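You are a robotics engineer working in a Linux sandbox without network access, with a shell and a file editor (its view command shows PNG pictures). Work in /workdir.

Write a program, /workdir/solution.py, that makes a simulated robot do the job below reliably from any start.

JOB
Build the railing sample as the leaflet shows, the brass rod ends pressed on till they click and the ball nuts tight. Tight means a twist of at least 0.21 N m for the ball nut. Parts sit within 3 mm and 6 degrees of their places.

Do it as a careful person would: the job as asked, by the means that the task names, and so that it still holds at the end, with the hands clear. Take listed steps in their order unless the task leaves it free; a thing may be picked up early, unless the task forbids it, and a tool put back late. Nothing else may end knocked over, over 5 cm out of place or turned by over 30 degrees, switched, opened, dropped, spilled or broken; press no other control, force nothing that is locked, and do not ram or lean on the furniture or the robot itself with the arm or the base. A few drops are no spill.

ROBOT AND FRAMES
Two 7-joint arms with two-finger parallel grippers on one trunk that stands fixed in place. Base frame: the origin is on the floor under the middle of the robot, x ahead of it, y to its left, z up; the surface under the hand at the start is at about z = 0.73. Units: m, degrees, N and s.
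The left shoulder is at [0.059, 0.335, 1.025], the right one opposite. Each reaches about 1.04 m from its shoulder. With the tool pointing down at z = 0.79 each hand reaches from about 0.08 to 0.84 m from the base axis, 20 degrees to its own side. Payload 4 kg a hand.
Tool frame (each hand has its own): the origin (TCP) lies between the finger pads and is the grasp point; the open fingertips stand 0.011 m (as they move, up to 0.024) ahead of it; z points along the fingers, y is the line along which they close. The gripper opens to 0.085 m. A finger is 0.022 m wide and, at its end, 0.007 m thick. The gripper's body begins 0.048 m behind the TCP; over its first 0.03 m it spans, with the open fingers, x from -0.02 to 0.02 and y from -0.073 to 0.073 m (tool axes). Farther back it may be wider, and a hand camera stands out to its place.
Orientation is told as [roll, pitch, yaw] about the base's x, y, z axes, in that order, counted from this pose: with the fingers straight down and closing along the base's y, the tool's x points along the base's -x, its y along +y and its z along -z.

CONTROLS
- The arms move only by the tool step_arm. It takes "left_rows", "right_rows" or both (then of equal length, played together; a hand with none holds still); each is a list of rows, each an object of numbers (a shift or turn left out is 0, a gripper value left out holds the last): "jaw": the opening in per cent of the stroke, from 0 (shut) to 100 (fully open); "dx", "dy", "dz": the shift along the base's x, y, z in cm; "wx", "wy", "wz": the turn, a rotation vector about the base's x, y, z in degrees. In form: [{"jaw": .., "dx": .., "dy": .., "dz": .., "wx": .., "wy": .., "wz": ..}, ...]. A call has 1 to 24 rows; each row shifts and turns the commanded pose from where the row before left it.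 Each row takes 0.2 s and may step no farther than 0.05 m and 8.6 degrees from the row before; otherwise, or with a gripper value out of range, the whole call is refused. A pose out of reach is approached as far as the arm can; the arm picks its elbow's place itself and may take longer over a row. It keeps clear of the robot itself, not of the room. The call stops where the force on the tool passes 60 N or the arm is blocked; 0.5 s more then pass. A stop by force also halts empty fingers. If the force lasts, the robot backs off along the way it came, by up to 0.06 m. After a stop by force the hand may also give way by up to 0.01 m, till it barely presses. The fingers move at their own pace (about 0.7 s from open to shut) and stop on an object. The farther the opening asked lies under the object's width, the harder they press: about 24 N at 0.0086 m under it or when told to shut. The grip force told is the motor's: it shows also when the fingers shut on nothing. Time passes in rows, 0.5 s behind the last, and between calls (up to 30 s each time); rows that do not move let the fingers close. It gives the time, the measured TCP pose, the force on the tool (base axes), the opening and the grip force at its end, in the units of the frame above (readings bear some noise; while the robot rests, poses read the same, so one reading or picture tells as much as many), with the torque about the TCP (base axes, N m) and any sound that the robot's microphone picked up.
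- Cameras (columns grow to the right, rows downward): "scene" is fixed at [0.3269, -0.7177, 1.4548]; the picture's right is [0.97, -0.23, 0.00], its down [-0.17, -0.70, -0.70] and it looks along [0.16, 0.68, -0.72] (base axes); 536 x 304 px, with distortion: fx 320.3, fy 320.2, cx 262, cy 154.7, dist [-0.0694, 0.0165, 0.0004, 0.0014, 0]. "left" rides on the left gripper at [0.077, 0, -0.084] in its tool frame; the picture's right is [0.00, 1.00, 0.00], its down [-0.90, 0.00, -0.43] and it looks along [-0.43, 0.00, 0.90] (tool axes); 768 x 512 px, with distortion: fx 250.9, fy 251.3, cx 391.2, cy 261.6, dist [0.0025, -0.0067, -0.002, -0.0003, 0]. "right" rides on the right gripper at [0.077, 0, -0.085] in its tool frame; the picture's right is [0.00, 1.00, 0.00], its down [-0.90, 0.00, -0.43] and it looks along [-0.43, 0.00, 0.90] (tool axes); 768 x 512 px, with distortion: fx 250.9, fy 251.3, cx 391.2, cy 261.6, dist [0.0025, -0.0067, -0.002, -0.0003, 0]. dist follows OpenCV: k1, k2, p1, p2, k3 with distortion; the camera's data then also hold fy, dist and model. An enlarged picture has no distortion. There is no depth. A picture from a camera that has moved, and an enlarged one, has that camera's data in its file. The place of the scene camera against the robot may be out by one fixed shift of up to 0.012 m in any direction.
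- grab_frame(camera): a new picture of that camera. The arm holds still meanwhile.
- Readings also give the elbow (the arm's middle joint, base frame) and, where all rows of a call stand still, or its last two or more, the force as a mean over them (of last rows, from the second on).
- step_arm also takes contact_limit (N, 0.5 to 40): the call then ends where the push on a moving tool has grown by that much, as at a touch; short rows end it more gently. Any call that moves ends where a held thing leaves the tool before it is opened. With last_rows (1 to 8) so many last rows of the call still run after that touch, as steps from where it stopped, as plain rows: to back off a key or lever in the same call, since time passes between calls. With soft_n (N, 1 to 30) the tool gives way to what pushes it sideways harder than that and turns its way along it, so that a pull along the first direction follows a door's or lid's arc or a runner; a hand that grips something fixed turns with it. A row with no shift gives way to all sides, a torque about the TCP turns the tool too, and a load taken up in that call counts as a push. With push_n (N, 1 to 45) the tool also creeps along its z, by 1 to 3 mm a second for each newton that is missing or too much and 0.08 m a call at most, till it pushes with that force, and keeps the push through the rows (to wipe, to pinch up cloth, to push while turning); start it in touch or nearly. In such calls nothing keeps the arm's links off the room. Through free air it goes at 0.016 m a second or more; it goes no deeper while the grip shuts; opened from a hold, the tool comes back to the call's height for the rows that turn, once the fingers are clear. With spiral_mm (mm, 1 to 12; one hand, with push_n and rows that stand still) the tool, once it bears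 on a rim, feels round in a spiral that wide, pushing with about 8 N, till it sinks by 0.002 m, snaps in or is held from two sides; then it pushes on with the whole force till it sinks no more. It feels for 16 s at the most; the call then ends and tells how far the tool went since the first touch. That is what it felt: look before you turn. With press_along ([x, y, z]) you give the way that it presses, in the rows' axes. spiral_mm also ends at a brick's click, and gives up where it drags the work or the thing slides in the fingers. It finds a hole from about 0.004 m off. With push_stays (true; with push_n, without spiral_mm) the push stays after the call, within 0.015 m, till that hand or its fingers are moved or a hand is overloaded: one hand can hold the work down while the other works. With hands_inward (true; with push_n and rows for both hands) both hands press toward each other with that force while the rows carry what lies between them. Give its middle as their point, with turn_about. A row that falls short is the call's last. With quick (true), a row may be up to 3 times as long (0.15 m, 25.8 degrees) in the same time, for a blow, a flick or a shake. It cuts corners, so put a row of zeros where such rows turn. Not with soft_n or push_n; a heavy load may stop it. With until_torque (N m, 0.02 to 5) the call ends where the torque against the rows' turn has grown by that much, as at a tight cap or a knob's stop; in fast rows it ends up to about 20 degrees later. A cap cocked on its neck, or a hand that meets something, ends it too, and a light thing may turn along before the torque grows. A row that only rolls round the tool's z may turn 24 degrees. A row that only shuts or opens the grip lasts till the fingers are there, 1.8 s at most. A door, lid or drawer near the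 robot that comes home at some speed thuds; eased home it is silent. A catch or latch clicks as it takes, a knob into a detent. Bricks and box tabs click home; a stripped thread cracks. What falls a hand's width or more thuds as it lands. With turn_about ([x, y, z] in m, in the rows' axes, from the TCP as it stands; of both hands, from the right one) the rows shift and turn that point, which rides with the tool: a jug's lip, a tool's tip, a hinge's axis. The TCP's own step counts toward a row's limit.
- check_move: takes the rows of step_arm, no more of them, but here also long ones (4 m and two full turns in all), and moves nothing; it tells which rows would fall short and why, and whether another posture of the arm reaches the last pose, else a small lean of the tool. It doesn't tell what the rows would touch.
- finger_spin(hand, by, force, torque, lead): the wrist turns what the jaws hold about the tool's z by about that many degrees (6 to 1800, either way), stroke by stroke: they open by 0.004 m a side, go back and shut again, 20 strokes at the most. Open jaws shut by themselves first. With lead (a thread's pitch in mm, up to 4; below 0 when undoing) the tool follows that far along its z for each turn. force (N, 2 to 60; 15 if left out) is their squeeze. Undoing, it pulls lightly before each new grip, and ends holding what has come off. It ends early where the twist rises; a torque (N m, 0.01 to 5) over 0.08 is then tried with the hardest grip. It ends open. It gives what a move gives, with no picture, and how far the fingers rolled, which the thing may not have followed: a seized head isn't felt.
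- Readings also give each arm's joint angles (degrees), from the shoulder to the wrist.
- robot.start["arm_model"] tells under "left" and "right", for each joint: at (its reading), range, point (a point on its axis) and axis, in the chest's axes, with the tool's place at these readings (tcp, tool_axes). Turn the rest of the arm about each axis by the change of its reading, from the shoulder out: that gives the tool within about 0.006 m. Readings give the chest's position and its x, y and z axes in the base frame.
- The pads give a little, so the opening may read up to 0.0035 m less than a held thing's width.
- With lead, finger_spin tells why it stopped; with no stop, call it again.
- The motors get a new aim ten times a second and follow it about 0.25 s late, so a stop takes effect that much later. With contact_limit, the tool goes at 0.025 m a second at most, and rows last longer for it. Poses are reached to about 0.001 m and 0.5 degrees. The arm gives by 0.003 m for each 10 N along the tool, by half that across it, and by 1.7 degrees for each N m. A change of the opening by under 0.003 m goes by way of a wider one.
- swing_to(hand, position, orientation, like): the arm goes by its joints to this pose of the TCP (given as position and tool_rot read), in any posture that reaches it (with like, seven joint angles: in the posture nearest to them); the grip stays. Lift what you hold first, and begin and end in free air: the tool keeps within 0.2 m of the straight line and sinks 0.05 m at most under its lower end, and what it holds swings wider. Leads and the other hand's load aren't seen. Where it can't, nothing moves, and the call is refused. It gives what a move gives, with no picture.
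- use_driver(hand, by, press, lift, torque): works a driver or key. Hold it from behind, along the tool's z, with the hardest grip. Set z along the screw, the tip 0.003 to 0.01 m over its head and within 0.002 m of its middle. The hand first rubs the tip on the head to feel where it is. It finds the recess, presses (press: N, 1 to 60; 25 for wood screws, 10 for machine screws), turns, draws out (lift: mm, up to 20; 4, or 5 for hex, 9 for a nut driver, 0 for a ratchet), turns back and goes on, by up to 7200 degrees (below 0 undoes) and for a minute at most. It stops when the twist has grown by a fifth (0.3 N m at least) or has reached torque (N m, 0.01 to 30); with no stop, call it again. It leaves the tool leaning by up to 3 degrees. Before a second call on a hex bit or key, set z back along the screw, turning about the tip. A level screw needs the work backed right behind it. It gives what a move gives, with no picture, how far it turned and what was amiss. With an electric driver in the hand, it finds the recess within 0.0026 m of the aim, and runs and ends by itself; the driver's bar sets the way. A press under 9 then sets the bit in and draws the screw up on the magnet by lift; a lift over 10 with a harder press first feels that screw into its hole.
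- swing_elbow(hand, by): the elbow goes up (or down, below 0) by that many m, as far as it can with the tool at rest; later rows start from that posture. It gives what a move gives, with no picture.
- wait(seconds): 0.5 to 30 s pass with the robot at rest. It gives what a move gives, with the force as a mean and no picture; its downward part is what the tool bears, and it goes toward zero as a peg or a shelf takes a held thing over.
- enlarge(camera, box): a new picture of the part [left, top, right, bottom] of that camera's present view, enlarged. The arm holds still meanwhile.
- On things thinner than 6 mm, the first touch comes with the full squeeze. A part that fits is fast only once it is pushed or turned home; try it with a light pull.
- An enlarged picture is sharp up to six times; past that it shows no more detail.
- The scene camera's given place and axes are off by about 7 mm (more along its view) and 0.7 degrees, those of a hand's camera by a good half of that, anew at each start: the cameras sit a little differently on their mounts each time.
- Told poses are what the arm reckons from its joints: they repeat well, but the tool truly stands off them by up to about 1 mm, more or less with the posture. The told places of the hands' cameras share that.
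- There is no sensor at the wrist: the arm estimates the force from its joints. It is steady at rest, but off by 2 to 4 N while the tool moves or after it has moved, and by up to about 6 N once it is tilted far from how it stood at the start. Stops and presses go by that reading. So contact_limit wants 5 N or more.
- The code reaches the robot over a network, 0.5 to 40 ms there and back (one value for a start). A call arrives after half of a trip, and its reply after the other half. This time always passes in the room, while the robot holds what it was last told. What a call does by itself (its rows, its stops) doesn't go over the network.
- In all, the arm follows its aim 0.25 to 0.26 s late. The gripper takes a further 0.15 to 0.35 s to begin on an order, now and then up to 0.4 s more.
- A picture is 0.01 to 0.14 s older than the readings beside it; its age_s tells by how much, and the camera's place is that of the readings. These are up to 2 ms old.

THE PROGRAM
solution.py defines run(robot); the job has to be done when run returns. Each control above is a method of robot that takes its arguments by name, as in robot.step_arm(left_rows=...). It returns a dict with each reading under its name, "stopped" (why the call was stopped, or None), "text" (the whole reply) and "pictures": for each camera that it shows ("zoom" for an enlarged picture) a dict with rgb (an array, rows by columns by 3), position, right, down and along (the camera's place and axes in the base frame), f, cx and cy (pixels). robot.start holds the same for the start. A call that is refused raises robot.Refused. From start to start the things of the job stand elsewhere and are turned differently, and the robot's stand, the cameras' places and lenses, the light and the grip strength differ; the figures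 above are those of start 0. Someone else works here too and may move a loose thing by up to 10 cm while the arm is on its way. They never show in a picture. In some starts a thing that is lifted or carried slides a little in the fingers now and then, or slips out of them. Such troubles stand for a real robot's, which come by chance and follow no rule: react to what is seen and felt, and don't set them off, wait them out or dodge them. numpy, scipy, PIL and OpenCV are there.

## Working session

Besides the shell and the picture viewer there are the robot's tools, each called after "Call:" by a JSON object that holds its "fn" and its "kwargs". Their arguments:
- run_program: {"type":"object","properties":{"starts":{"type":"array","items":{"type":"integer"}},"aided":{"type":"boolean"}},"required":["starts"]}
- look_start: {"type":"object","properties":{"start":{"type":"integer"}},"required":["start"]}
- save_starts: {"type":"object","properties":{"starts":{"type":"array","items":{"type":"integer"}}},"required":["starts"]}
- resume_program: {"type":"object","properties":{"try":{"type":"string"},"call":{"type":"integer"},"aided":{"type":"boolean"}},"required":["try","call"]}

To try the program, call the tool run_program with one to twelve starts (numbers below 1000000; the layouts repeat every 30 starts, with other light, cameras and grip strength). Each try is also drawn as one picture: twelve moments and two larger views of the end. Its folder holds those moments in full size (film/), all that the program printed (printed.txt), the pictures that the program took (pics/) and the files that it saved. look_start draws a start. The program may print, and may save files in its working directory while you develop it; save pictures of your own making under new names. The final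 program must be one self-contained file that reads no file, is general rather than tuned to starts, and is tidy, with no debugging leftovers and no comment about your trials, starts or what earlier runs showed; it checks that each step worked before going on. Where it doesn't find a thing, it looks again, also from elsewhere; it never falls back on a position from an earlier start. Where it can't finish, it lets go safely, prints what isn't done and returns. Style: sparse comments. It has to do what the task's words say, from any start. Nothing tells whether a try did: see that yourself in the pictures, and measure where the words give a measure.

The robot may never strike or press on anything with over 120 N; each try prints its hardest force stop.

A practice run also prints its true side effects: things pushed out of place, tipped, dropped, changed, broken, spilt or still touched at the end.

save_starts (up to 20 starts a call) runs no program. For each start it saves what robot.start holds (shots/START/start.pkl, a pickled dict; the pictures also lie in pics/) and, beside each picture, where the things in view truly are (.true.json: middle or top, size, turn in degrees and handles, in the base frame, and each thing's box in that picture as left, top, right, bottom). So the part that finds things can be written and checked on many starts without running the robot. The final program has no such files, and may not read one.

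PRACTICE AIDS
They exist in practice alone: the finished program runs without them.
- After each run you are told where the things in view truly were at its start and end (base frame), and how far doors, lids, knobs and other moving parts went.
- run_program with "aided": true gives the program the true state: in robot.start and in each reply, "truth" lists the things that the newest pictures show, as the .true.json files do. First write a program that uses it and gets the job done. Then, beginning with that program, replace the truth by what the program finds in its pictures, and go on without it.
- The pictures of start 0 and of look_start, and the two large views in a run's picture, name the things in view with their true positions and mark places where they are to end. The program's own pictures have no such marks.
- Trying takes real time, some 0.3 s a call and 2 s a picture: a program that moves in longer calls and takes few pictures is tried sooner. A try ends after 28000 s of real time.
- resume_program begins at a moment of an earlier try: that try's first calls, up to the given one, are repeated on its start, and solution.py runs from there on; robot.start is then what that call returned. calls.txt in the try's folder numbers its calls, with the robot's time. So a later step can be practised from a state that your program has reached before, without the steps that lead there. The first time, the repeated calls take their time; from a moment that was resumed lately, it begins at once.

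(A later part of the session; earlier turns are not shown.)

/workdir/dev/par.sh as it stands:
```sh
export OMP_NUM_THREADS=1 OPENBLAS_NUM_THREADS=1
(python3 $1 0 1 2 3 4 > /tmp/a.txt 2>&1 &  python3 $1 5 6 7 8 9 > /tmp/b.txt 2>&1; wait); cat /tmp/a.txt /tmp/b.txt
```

```bash
cd /workdir
cat dev/p11.py dev/p12.py dev/p13.py; grep -h -m3 -A1 "heard" runs/01[678]_start1/printed.txt | cut -c1-400 | head; head -c 1500 runs/018_start1/calls.txt
```

```text
def run(robot):
    link = Link(robot); L, R = Arm(link, 'left'), Arm(link, 'right')
    for (x, y), z, err in (((0.365, -0.311), 0.842, [0, 0, 0]), ((0.69, -0.17), 0.809, [0.001, 0, 0.0005])):
        opts = []
        for yaw in range(-180, 180, 30):
            Rm = aim(yaw, 30)
            opts.append(pose(np.array([x, y, 0.743]) - Rm @ [0.011, 0, 0.0238] - turn(Z, yaw) @ [0.004, 0, 0], Rm))
        e = R.ease(opts); G = opts[int(np.argmax(e))]; print(e.round())
        R.travel([[up(G, .07), G]], PTS); R.open(0.04); zoom(R, [x, y, .75], 0.03, f'pre{z}'); R.settle(up(G, .025)); R.line(G, step=0.004, contact_limit=8); R.open(0); brief(R, 'grip')
        grip = inv(R.T) @ pose([x, y, 0.742], turn(Z, np.degrees(coordinates(G)[5])))
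        R.held = NS(shape=SHAPES['end'], grip=grip); R.shift([0, 0, .06])
        D = pose(np.array([P[0], P[1] - 0.095, z]) + err, np.array([[0, 0, -1], [1, 0, 0], [0, -1, 0]]).T) @ inv(grip)
        print(np.degrees(coordinates(D)[3:]))
        R.travel([[shifted(D, [0, -0.04, 0]), D]], PTS); R.settle(shifted(D, [0, -0.02, 0])); zoom(R, [P[0], P[1] - .11, z], 0.035, f'held{z}'); show(robot, 'rod')
        B = pose([P[0], P[1] + .095 + .0237, z + .0146], aim(-90, 20))
        L.line(shifted(B, [0, 0.01, 0])); L.settle(shifted(B, [0, 0.005, 0])); L.shift([0, -0.01, 0], step=0.002, contact_limit=6); brief(L, 'back')
        R.shift([0, 0.02, 0], step=0.002, contact_limit=7); brief(R, 'touch'); show(robot, 'rod', 'post'); zoom(R, [P[0], P[1] - .11, z], 0.035, f'touch{z}')
        for k in range(8):
            r = link.call('step_arm', left_rows=[{'dy': -0.1}, REST, REST], right_rows=[{'dy': 0.1}, REST, REST])
            print(r['left_position'][1], r['right_position'][1], r['left_wrist_force'], r['right_wrist_force'], [l for l in r['text'].split('\n') if 'heard' in l])
            if 'click' in r['text'] or r['right_wrist_force'][1] < -38: break
        show(robot, 'rod', 'post'); zoom(R, [P[0], P[1] - .11, z], 0.035, f'on{z}')
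        link.call('step_arm', left_rows=[{'dy': 0.1 * (k + 2)}, REST], right_rows=[{'dy': -0.1 * (k + 2)}, REST]); brief(R, 'eased')
        R.open(0.04); R.held = None; R.shift([0, -0.05, 0.02]); L.shift([0, 0.02, 0]); show(robot, 'rod', 'post'); zoom(R, [P[0], P[1] - .11, z], 0.035, f'left{z}')
def run(robot):
    link = Link(robot); L, R = Arm(link, 'left'), Arm(link, 'right')
    parts = dict(n0=('neck', .608, -.025, .742, 0), n1=('neck', .664, .098, .742, 0), rail=('rail', .3578, .047, .742, 99), w0=('washer', .483, -.14, .75, 0), w1=('washer', .483, -.21, .75, 0),
                 b0=('nut', .663, -.056, .742, 0), b1=('nut', .695, .027, .742, 0))
    parts = {k: (v[0], pose(v[1:4], turn(Z, v[4]))) for k, v in parts.items()}
    base = PTS[PTS[:, 2] != 0.775]
    def pts(skip=None): return np.vstack([base] + [apply(T, SHAPES[k].cloud) for n, (k, T) in parts.items() if n != skip] + [np.c_[np.mgrid[.2:.8:.02, -.5:.5:.02].reshape(2, -1).T, np.full(1550, .735)][:1500]] if False else [base] + [apply(T, SHAPES[k].cloud) for n, (k, T) in parts.items() if n != skip])
    def park(A): A.travel([[pose([0.3, A.chain.outward * 0.55, 1.08], aim(A.chain.outward * 90))]], PTS)
    park(L)
    for name, w, lift, dest, err in (('n0', .026, .001, [0, -.08, .150], [.001, 0]), ('n1', .026, .001, [0, .08, .150], [0, .0018]), ('rail', .04, .002, [0, 0, .1646], [.0008, 0]), ('w0', .036, .0, [0, -.08, .1846], [0, 0]),
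                                     ('w1', .036, .0, [0, .08, .1846], [.0015, 0]), ('b0', .034, .014, [0, -.08, .1942], [0, 0])):
        kind, T = parts[name]; A = R
        yaws = [99, 279] if kind == 'rail' else range(0, 360, 30)
        Gs = [pose(T[:3, 3] + [0, 0, lift + fingertip(w)], aim(y)) for y in yaws]
        if name == 'n1': Gs = [pose(T[:3, 3] + [0, 0, lift] - aim(y, 15) @ [0.011, 0, fingertip(w)] - turn(Z, y) @ [.008, 0, 0], aim(y, 15)) for y in yaws]
        ok = [hand_shape(int(w * 1000 + 16)).clearance([G, up(G, .04)], pts(name)) > .006 and A.ease([G, up(G, .07)]).min() > 10 for G in Gs]
        Gs = [G for G, o in zip(Gs, ok) if o]; print(name, len(Gs))
        A.open(w + .016); G = Gs[A.travel([[up(G, .07), G] for G in Gs], pts())]
        A.settle(up(G, .03)); A.line(G, step=0.005, contact_limit=8); A.open(0); brief(A, 'grip')
        grip = inv(A.T) @ T; A.held = NS(shape=SHAPES[kind], grip=grip); A.shift([0, 0, .06])
        Ds = [pose(P + dest + np.r_[err, 0], turn(Z, y)) @ inv(grip) for y in ([90, 270] if kind == 'rail' else range(0, 360, 45))]
        h = .2020 - dest[2]
        D = Ds[A.travel([[up(D, h + .02), D] for D in Ds], pts(name))]
        A.settle(up(D, h + .004)); zoom(A, P + [0, dest[1], .2], 0.04 if kind != 'rail' else .1, 'over' + name)
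        A.line(up(D, -.003), step=0.004, contact_limit=8); brief(A, f'down, left {A.T[2, 3] - D[2, 3]:.4f}')
        if kind == 'nut':
            show(robot, 'nut', 'washer')
            for k in range(3):
                r = link.call('finger_spin', hand=A.side, by=1440, force=15, torque=0.3, lead=1.25); brief(A, 'spin'); print([l for l in r['text'].split('\n') if not l.startswith(('left', 'right', 'chest', 't:', 'stops so'))]); show(robot, 'nut')
                if r['stopped']: break
            zoom(A, P + [0, dest[1], .2], 0.04, 'on' + name)
            return
        if A.T[2, 3] - D[2, 3] > .003:
            A.play([REST] * 2, push_n=8, spiral_mm=3, press_along=[0, 0, -1]); brief(A, f'spiral, left {A.T[2, 3] - D[2, 3]:.4f}')
        A.open(w + .016); A.held = None; A.shift([0, 0, h + .03]); parts[name] = (kind, D @ grip)
def run(robot):
    link = Link(robot); L, R = Arm(link, 'left'), Arm(link, 'right')
    def yaw(): return [(t['yaw'], t['centre'][2]) for t in robot.grab_frame(camera='right')['truth'] if t['name'] == 'ball nut' and t['centre'][2] > .9]
    print(yaw())
    R.open(0.05); R.play([{'wz': 20}] * 4)
    for jaw in (0.05, 0, 0.05, 0):
        R.open(jaw); out = []
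        for k in range(12):
            R.play([{'wz': -5}] + [REST] * 3); out.append(float(R.read('wrist_torque')[2]))
        print(jaw, out, np.mean(out[2:]).round(3), yaw(), R.read('grasp_force'))
        R.open(0.05); R.play([{'wz': 20}] * 3)
    R.open(0); out = []
    for k in range(16):
        R.play([{'wz': 3}] + [REST] * 3); out.append((float(R.read('wrist_torque')[2]), yaw()[0][0]))
    print('undo', out)
    R.open(0.05); R.play([{'wz': -16}] * 3); out = []
    for k in range(16):
        R.play([{'wz': 3}] + [REST] * 3); out.append(float(R.read('wrist_torque')[2]))
    print('undo, open', out)
    R.open(0); out = []
    for k in range(20):
        R.play([{'wz': -3}] + [REST] * 3); out.append((float(R.read('wrist_torque')[2]), yaw()[0][0]))
    print('redo', out)
    R.open(0.05); R.play([{'wz': 20}] * 3); out = []
    for k in range(20):
        R.play([{'wz': -3}] + [REST] * 3); out.append(float(R.read('wrist_torque')[2]))
    print('redo, open', out)
in 0.155 l t 252.4 p [0.5291, 0.3322, 0.8898] rot [0.6, -19.5, -89.9] F [-0.1, 1.2, 0.6] T [-0.09, 0.01, 0.01] op 0.0 21.0 ['heard: thud', "stopped in row 8 (left hand): the force on the tool changed by as much as was asked; the commanded pose now lies on the row's line, as far along as th"]
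   TRUTH [('post', [0.528, -0.02, 0.855], 90.0, 0), ('post', [0.528, 0.14, 0.855], -90.0, 0), (' rod', [0.488, 0.303, 0.758], 178.0, 86), (' rod', [0.529, 0.058, 0.841], 0.0, 90), (' rod', [0.528, 0.058, 0.808], 0.0, 90)]
--
0.1787 -0.0627 [-1.7, 6.1, -0.3] [0.1, -4.9, -5.2] ['heard: snap']
0.1789 -0.0624 [-1.5, 6.8, -0.3] [-0.8, -6.2, -5.1] []
1 5.4 s swing_to
2 10.7 s swing_to
3 12.2 s step_arm
4 13.6 s step_arm
5 14.9 s step_arm
6 16.7 s step_arm
7 18.2 s step_arm
8 18.2 s enlarge
9 21.6 s step_arm
10 23.0 s step_arm
11 23.9 s step_arm
12 24.9 s step_arm
13 24.9 s grab_frame
14 28.2 s step_arm
15 28.3 s grab_frame
16 30.0 s step_arm
17 30.1 s grab_frame
18 32.2 s step_arm
19 32.3 s grab_frame
20 34.0 s step_arm
21 35.0 s step_arm
22 37.1 s step_arm
23 37.1 s grab_frame
24 39.3 s step_arm
25 41.5 s step_arm
26 43.0 s step_arm
27 43.0 s grab_frame
28 47.2 s swing_to
29 48.4 s step_arm
30 49.7 s step_arm
31 51.0 s step_arm
32 52.0 s step_arm
33 52.9 s step_arm
34 54.6 s step_arm
35 56.2 s step_arm
36 56.2 s enlarge
37 58.6 s step_arm
38 60.0 s step_arm
39 60.9 s step_arm
40 61.8 s step_arm
41 61.9 s grab_frame
42 65.2 s step_arm
43 65.2 s grab_frame
44 67.0 s step_arm
45 67.0 s grab_frame
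46 69.2 s step_arm
47 69.2 s grab_frame
48 71.0 s step_arm
49 71.9 s step_arm
50 73.9 s step_arm
51 73.9 s grab_frame
52 75.8 s step_arm
53 78.0 s step_arm
54 79.5 s step_arm
55 79.6 s grab_frame
56 85.5 s swing_to
57 89.2 s swing_to
58 90.8 s step_arm
59 93.0 s step_arm
60 94.2 s step_arm
61 95.1 s step_arm
62 96.0 s step_arm
63 96.1 s enlarge
64 97.7 s step_arm
65 99.9 s step_arm
66 102.4 s step_arm
67 102.5 s grab_frame
68 105.4 s step_arm
69 107.0 s step_arm
70 107.9 s step_arm
71 108.8 s step_arm
72 108.9 s grab_frame
73 108.9 s enlarge
74 111.9 s step_arm
75 112.0 s grab_frame
76 118.2 s step_arm
77 118.2 s grab_frame
78 119.
```

```bash
cd /workdir/dev && ls && cat k_kin.py k_vis.py
```

```text
cal.pkl
dv.py
k_arm.py
k_find.py
k_kin.py
k_parts.py
k_vis.py
lib.py
mont.py
p1.py
p10.py
p11.py
p12.py
p13.py
p14.py
p2.py
p3.py
p4.py
p5.py
p6.py
p7.py
p8.py
p9.py
par.sh
probe2.py
probe3.py
probe_lib.py
t_ba.py
t_cal.py
t_cal2.py
t_dims.py
t_find.py
t_fing.py
t_fix.py
t_leaf.py
t_pinv.py
t_route.py
t_x.py
from copy import copy
from functools import cached_property, lru_cache
from itertools import product

import numpy as np
import cv2
from scipy import ndimage
from scipy.spatial import ConvexHull
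from scipy.spatial.transform import Rotation

MM = 0.001
X, Y, Z = np.eye(3)
DOWN = np.diag([-1.0, 1.0, -1.0])


def turn(axis, degrees):
    return Rotation.from_rotvec(np.asarray(axis, float) * degrees, degrees=True).as_matrix()


def rotvec(R):
    return Rotation.from_matrix(R).as_rotvec()


def unit(v):
    return v / np.maximum(np.linalg.norm(v, axis=-1, keepdims=True), 1e-12)


def aim(yaw, lean=0.0):
    """Tool pointing down; a positive lean lowers the camera and swings the fingers away from it."""
    return turn(Z, yaw) @ turn(Y, -lean) @ DOWN


def pose(p=(0, 0, 0), R=np.eye(3)):
    T = np.eye(4)
    T[:3, :3], T[:3, 3] = R, p
    return T


def shifted(T, d):
    return pose(T[:3, 3] + d, T[:3, :3])


def apply(T, points):
    return np.asarray(points) @ T[:3, :3].T + T[:3, 3]


inv = np.linalg.inv


class Chain:
    """Kinematics of one arm, for batches of postures (radians)."""

    def __init__(self, start, side):
        model = start['arm_model'][side]
        chest = pose(start['chest position'], np.array(start['chest axes']).T)
        self.at = np.radians(model['at'])
        self.low, self.high = np.radians(model['range']).T
        self.points = apply(chest, model['point'])
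        self.axes = unit(np.array(model['axis']) @ chest[:3, :3].T)
        self.tool = chest @ pose(model['tcp'], Rotation.from_matrix(np.array(model['tool_axes']).T).as_matrix())
        self.cross = np.array([np.cross(np.eye(3), a) for a in self.axes])
        T, points, axes = self.forward(np.zeros((1, 7)))
        self.sense = np.sign(axes[0].sum(axis=1))
        self.upright = T[0, :3, :3]
        self.shoulder = points[0, 1]
        self.upper, self.fore, self.hand = np.diff(np.r_[points[0, 1::2, 2], T[0, 2, 3]])
        self.outward = np.sign(self.shoulder[1])

    def forward(self, q):
        """Tool poses, joint points and joint axes."""
        n = len(q)
        R, t = np.tile(np.eye(3), (n, 1, 1)), np.zeros((n, 3))
        points, axes = np.empty((n, 7, 3)), np.empty((n, 7, 3))
        sin, cos = np.sin(q - self.at), np.cos(q - self.at)
        for j, K in enumerate(self.cross):
            points[:, j], axes[:, j] = R @ self.points[j] + t, R @ self.axes[j]
            R = R @ (np.eye(3) + sin[:, j, None, None] * K + (1 - cos[:, j, None, None]) * (K @ K))
            t = points[:, j] - R @ self.points[j]
        T = np.tile(np.eye(4), (n, 1, 1))
        T[:, :3, :3], T[:, :3, 3] = R @ self.tool[:3, :3], R @ self.tool[:3, 3] + t
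        return T, points, axes

    def follow(self, q, paths):
        """Postures [path, step, joint] along tool paths, moving the joints as little as can be."""
        postures = []
        for goal in paths.swapaxes(0, 1):
            for _ in range(2):
                T, points, axes = self.forward(q)
                J = np.concatenate([np.cross(axes, T[:, None, :3, 3] - points), axes], axis=2)
                error = np.c_[goal[:, :3, 3] - T[:, :3, 3], np.cross(T[:, :3, :3], goal[:, :3, :3], axis=1).sum(axis=2) / 2]
                q = q + (J @ np.linalg.solve(J.swapaxes(1, 2) @ J + 1e-5 * np.eye(6), error[..., None]))[..., 0]
            postures.append(q)
        return np.stack(postures, axis=1)

    def room(self, q):
        """Degrees left to the nearest joint stop, straight elbow or straight wrist."""
        stops = np.minimum(q - self.low, self.high - q).min(axis=-1)
        bends = np.minimum(q[..., 3] - np.radians(12), np.abs(q[..., 5]) - np.radians(10))
        return np.nan_to_num(np.degrees(np.minimum(stops, bends)), nan=-90)

    def inverse(self, T, swivel, flip):
        """Postures [pose, option, joint] for elbow swivels and wrist flips; NaN where out of reach."""
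        line = T[:, :3, 3] - self.hand * T[:, :3, 2] - self.shoulder
        far = np.linalg.norm(line, axis=1, keepdims=True)
        n = line / far
        out = unit(np.cross(Z, n))
        up = np.cross(n, out)
        along = (self.upper ** 2 - self.fore ** 2 + far ** 2) / (2 * far)
        across = np.sqrt(np.where(along < self.upper, self.upper ** 2 - along ** 2, np.nan))
        swivel = swivel[:, None] * self.outward
        elbow = (along * n)[:, None] + across[:, None] * (np.cos(swivel) * up[:, None] + np.sin(swivel) * out[:, None])
        angles, R = [], np.eye(3)
        for link, sign in ((elbow, 1), (line[:, None] - elbow, 1), (T[:, None, :3, 2], flip)):
            v = np.einsum('...ji,...j->...i', R, unit(link))
            a, b = np.arctan2(sign * v[..., 1], sign * v[..., 0]), sign * np.arccos(np.clip(v[..., 2], -1, 1))
            ca, sa, cb, sb = np.cos(a), np.sin(a), np.cos(b), np.sin(b)
            R = R @ np.stack([ca * cb, -sa, ca * sb, sa * cb, ca, sa * sb, -sb, 0 * a, cb], -1).reshape(a.shape + (3, 3))
            angles += [a, b]
        rest = R.swapaxes(-1, -2) @ T[:, None, :3, :3] @ self.upright.T
        return np.stack(angles + [np.arctan2(rest[..., 1, 0], rest[..., 0, 0])], -1) * self.sense

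import os
LEV,GAP,POW,HW=[float(x) for x in os.environ.get('PAR','0.15 4 4 0.6').split()]


def ring(radius, z, n=48):
    a = np.linspace(0, 2 * np.pi, n, endpoint=False)
    return np.c_[radius * np.cos(a), radius * np.sin(a), np.full(n, z)]


def rect(hx, hy, z, x=0.0, y=0.0):
    return np.array([[x + hx, y + hy, z], [x - hx, y + hy, z], [x - hx, y - hy, z], [x + hx, y - hy, z]], float)


def loop(points):
    return np.stack([points, np.roll(points, -1, axis=0)], axis=1)


def lathe(*profile):
    return np.vstack([ring(r, z) for r, z in profile])


def prism(*levels):
    """Edges of a stack of like polygons."""
    return np.vstack([loop(p) for p in levels] + [np.stack(pair, axis=1) for pair in zip(levels, levels[1:])])


def hidden(planes, eye, points):
    """Which points the convex body hides from the eye."""
    a = planes[:, :3] @ eye + planes[:, 3]
    b = points @ planes[:, :3].T + planes[:, 3]
    t = a / np.where(a == b, 1e-12, a - b)
    enter = np.where((a > 0) & (b <= 0), t, 0).max(axis=1)
    leave = np.where((a <= 0) & (b > 0), t, 1).min(axis=1)
    return ~((a > 0) & (b > 0)).any(axis=1) & (0 < enter) & (enter < leave)


class Shape:
    """A part in mm: convex bodies seen by their outline, convex blocks seen by their edges, and marks."""

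    def __init__(self, bodies=(), blocks=(), marks=()):
        self.bodies = [np.asarray(b) * MM for b in bodies]
        self.marks = np.vstack([np.empty((0, 2, 3)), *blocks, *marks]) * MM
        solids = self.bodies + [b.reshape(-1, 3) * MM for b in blocks]
        hulls = [ConvexHull(solid[::3] if len(solid) > 90 else solid) for solid in solids]
        self.planes = [np.unique(hull.equations.round(7), axis=0) + [0, 0, 0, 0.15 * MM] for hull in hulls]
        self.solids, self.vertices = solids, np.vstack(solids)
        self.low, self.high = self.vertices.min(axis=0), self.vertices.max(axis=0)
        self.middle, self.radius = (self.low + self.high) / 2, np.linalg.norm(self.high - self.low) / 2
        self.corners = np.array(np.meshgrid(*zip(self.low, self.high))).reshape(3, -1).T

    @cached_property
    def cloud(self):
        """Points on the surface, some 5 mm apart."""
        points = []
        for solid, planes in zip(self.solids, self.planes):
            spans = zip(solid.min(axis=0), solid.max(axis=0))
            grid = np.array(np.meshgrid(*[np.linspace(a, b, min(3 + 2 * int((b - a) / 0.011), 45)) for a, b in spans])).reshape(3, -1).T
            depth = (grid @ planes[:, :3].T + planes[:, 3]).max(axis=1)
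            points.append(grid[(depth < 1.5 * MM) & (depth > -3 * MM)])
        return np.vstack(points)

    def clearance(self, poses, points, enough=0.03):
        """How near the points come to the shape in any of these poses."""
        least = enough
        for T in poses:
            near = points[(np.abs(points - apply(T, self.middle)) < np.abs(T[:3, :3]) @ (self.high - self.middle) + least).all(axis=1)]
            local = (near - T[:3, 3]) @ T[:3, :3]
            for solid, planes in zip(self.solids, self.planes):
                close = local[((local > solid.min(axis=0) - enough) & (local < solid.max(axis=0) + enough)).all(axis=1)]
                least = (close @ planes[:, :3].T + planes[:, 3]).max(axis=1).min(initial=least)
            if least < 0:
                break
        return least

    def hides(self, eye, points):
        return np.any([hidden(planes, eye, points) for planes in self.planes], axis=0)

    def contour(self, eye, count):
        """Points and tangents along what shows from the eye, in the part's frame."""
        segments = [self.marks]
        for body in self.bodies:
            ahead = unit(body.mean(axis=0) - eye)
            side = unit(np.cross(ahead, np.eye(3)[np.argmin(np.abs(ahead))]))
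            rays = (body - eye) @ np.array([side, np.cross(ahead, side), ahead]).T
            hull = cv2.convexHull((1000 * rays[:, :2] / rays[:, 2:]).astype(np.float32), returnPoints=False)
            segments.append(loop(body[hull.ravel()]))
        a, b = np.vstack(segments).swapaxes(0, 1)
        lengths = np.linalg.norm(unit(b - eye) - unit(a - eye), axis=1)
        ends = np.cumsum(lengths)
        at = (np.arange(count) + 0.5) / count * ends[-1]
        k = np.searchsorted(ends, at)
        points = b[k] + (a - b)[k] * ((ends[k] - at) / lengths[k])[:, None]
        shown = ~self.hides(eye, points)
        return points[shown], unit(b - a)[k][shown]

    def halo(self, eye, count, gap):
        """Points and tangents along a line that runs round the silhouette at this gap."""
        points, tangents = self.contour(eye, count)
        across = unit(np.cross(tangents, points - eye))
        points, tangents, across = np.r_[points, points], np.r_[tangents, tangents], np.r_[across, -across]
        outside = ~np.any([self.hides(eye, 3 * (points + d * across) - 2 * eye) for d in (0.5 * MM, 1.5 * gap)], axis=0)
        return (points + gap * across)[outside], tangents[outside]


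def sample(image, uv):
    uv = uv.astype(np.float32)
    flat = uv.reshape(len(uv), -1, 2)
    values = cv2.remap(image, flat[..., 0], flat[..., 1], cv2.INTER_LINEAR, borderMode=cv2.BORDER_REPLICATE)
    return values.reshape(uv.shape[:-1] + image.shape[2:])


def directions(image, faint):
    """Edge directions with the angle doubled, so that their sign drops out; length 1 for a clear edge."""
    gx, gy = (cv2.Sobel(image, cv2.CV_32F, *d, scale=1 / 8) for d in ((1, 0), (0, 1)))
    xx, yy, xy = (product @ np.ones(3, np.float32) for product in (gx * gx, gy * gy, gx * gy))
    return np.dstack([xx - yy, 2 * xy]) / (xx + yy + faint ** 2)[..., None]


def pattern(normals):
    """The doubled directions of a contour, weighted so that its rarer directions count as much as the common ones."""
    weights = (normals @ inv(normals.T @ normals + LEV * len(normals) * np.eye(2)) * normals).sum(axis=1)
    u, v = normals.T
    return (np.c_[u * u - v * v, 2 * u * v] * (weights / weights.sum())[:, None]).astype(np.float32)


class View:
    """An undistorted picture, its camera pose and the things that may stand in its way."""

    def __init__(self, picture, mount=np.eye(4), blockers=()):
        axes = Rotation.from_matrix(np.array([picture['right'], picture['down'], picture['along']]).T).as_matrix()
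        self.told = pose(picture['position'], axes)
        self.T = self.told @ mount
        self.f, self.centre = picture['f'], np.array([picture['cx'], picture['cy']])
        self.rgb = np.ascontiguousarray(picture['rgb'])
        self.size = np.array(self.rgb.shape[1::-1])
        self.blockers = list(blockers)
        self.blurred = {}

    @cached_property
    def tone(self):
        return cv2.GaussianBlur(np.sqrt(self.rgb.astype(np.float32) + 8), (0, 0), 1.0)

    @cached_property
    def edges(self):
        return directions(self.tone, 4 * self.grain)

    @cached_property
    def grain(self):
        slopes = np.dstack([cv2.Sobel(self.tone, cv2.CV_32F, *d, scale=1 / 8)[::3, ::3] for d in ((1, 0), (0, 1))])
        return float(np.percentile(np.linalg.norm(slopes, axis=2), 40)) + 0.005

    @property
    def eye(self):
        return self.T[:3, 3]

    def pixels(self, local):
        return self.centre + self.f * local[..., :2] / np.maximum(local[..., 2:], 1e-3)

    def project(self, points):
        return self.pixels(apply(inv(self.T), points))

    def on_level(self, uv, z):
        rays = np.c_[(np.reshape(uv, (-1, 2)) - self.centre) / self.f, np.ones(np.size(uv) // 2)] @ self.T[:3, :3].T
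        return self.eye + rays * ((z - self.eye[2]) / np.minimum(rays[:, 2], -1e-3))[:, None]

    def shows(self, points, border=3):
        uv = self.project(points)
        shown = ((uv > border) & (uv < self.size - 1 - border)).all(axis=1)
        rays = unit(points - self.eye)
        for shape, T in self.blockers:
            middle = apply(T, shape.middle) - self.eye
            near = shown & ((rays @ middle) ** 2 > middle @ middle - shape.radius ** 2)
            if near.any():
                shown[near] = ~shape.hides(apply(inv(T), self.eye), apply(inv(T), points[near]))
        return shown

    def outline(self, shape, T, count, gap=0.0):
        """The shown points of a part's contour, their normals in the picture, and the share that shows."""
        eye = apply(inv(T), self.eye)
        points, tangents = shape.halo(eye, count, gap) if gap else shape.contour(eye, count)
        shown = self.shows(apply(T, points))
        points, tangents = points[shown], tangents[shown]
        along = unit(self.project(apply(T, points + tangents * 0.1 * MM)) - self.project(apply(T, points)))
        return points, along[:, ::-1] * [1, -1], shown.mean() if len(shown) else 0.0

    def scale(self, point):
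        return self.f / max(apply(inv(self.T), point)[2], 0.02)

    def match(self, shape, T, reach, count=400):
        """For points of the contour, the nearest clear edge across it."""
        points, normals, _ = self.outline(shape, T, count)
        if not len(points):
            return points, normals, np.empty(0), np.empty(0)
        uv = self.project(apply(T, points))
        wide = max(reach * self.scale(apply(T, shape.middle)), 2.0)
        steps = np.arange(-np.ceil(wide) - 2, np.ceil(wide) + 3)
        line = uv[:, None] + steps[:, None] * normals[:, None]
        along = (normals[:, ::-1] * [-1, 1])[:, None]
        profile = sum(sample(self.tone, line + k * along) for k in (-2, 0, 2)) / 3
        slope = np.linalg.norm(profile[:, 2:] - profile[:, :-2], axis=2) / 2
        before, here, after = slope[:, :-2], slope[:, 1:-1], slope[:, 2:]
        clear = here ** 2 / (here ** 2 + (4 * self.grain) ** 2)
        merit = clear * here ** 0.2 * np.exp(-(steps[2:-2] / wide) ** 2) * ((here >= before) & (here > after))
        k = (np.arange(len(uv)), merit.argmax(axis=1))
        offset = steps[2:-2][k[1]] + np.clip(0.5 * (after[k] - before[k]) / np.maximum(2 * here[k] - before[k] - after[k], 1e-6), -1, 1)
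        return points, normals, (uv * normals).sum(axis=1) + offset, clear[k] * (merit[k] > 0)

    def clutter(self, shape, T):
        """How much of the ground just outside the silhouette has strong edges along it."""
        points, normals, _ = self.outline(shape, T, 120, GAP / self.scale(apply(T, shape.middle)))
        if len(points) < 8:
            return 0.0
        edges = sample(self.edges, self.project(apply(T, points)))
        return float((edges * np.linalg.norm(edges, axis=1, keepdims=True) ** POW * pattern(normals)).sum())

    def agreement(self, shape, T, shifts=np.zeros((1, 3)), blur=0.4 * MM, count=240):
        """How well edges in the picture run along the contour, for each shift of the part, and how much of it shows."""
        points, normals, share = self.outline(shape, T, count)
        if len(points) < 8:
            return np.zeros(len(shifts)), 0.0
        sigma = round(max(blur * self.scale(apply(T, shape.middle)), 0.5) * 2) / 2
        if sigma not in self.blurred:
            self.blurred[sigma] = cv2.GaussianBlur(self.edges, (0, 0), sigma) * np.sqrt(1 + (sigma / 2) ** 2)
        R = self.T[:3, :3]
        local = ((apply(T, points) - self.eye) @ R).astype(np.float32) + (shifts @ R).astype(np.float32)[:, None]
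        return np.tensordot(sample(self.blurred[sigma], self.pixels(local)), pattern(normals)), share


def nudge(x):
    return pose(x[:3], Rotation.from_rotvec(x[3:6]).as_matrix())


def adjust(sights, model, sigma, reaches):
    """Robust fit of contours: sights pairs views with shapes, model(x) gives their poses, sigma how free each x is."""
    x = np.zeros(len(sigma))
    for reach in reaches:
        matches = [(view, view.scale(apply(T, shape.middle)) * reach / 4, *view.match(shape, T, reach))
                   for (view, shape), T in zip(sights, model(x * sigma))]
        weight = np.concatenate([match[-1] for match in matches])

        def misfit(x):
            return np.concatenate([((view.project(apply(T, points)) * normals).sum(axis=1) - target) / scale
                                   for (view, scale, points, normals, target, _), T in zip(matches, model(x * sigma))])

        r = misfit(x)
        J = np.array([(misfit(x + d) - r) / 1e-3 for d in 1e-3 * np.eye(len(x))]).T
        step = np.zeros(len(x))
        for k in range(8):
            w = 0.1 * weight / (1 + (r + J @ step) ** 2 / (9 if k < 2 else 1)) ** (1 if k < 5 else 2)
            step = -np.linalg.solve(J.T @ (w[:, None] * J) + np.eye(len(x)), J.T @ (w * r) + x)
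        x = x + step
    near = np.abs(r + J @ step) < 1.5
    return x * sigma, float((weight * near).sum() / max(len(weight), 1))


def fit(views, shape, T, pivot, free, reaches):
    """Fits a part's pose; free tells how far it may shift (mm) along and turn (degrees) about the pivot's axes."""
    rest = inv(pivot) @ T
    sigma = np.r_[np.multiply(free[:3], MM), np.radians(free[3:])]
    x, _ = adjust([(view, shape) for view in views], lambda x: [pivot @ nudge(x) @ rest] * len(views), sigma, np.multiply(reaches, MM))
    return pivot @ nudge(x) @ rest


def support(views, shape, T):
    """How well the pictures bear a pose out, from 0 to 1."""
    scores, shares = np.array([np.r_[view.agreement(shape, T)] for view in views]).T
    return float(scores @ shares / (shares.sum() + 0.1))


def seek(views, shape, poses, shifts, blur):
    """The best of these poses, with the best of these shifts."""
    scores = np.array([sum(np.multiply(*view.agreement(shape, T, shifts, blur, 120)) for view in views) for T in poses])
    best, shift = np.unravel_index(scores.argmax(), scores.shape)
    return shifted(poses[best], shifts[shift])
```

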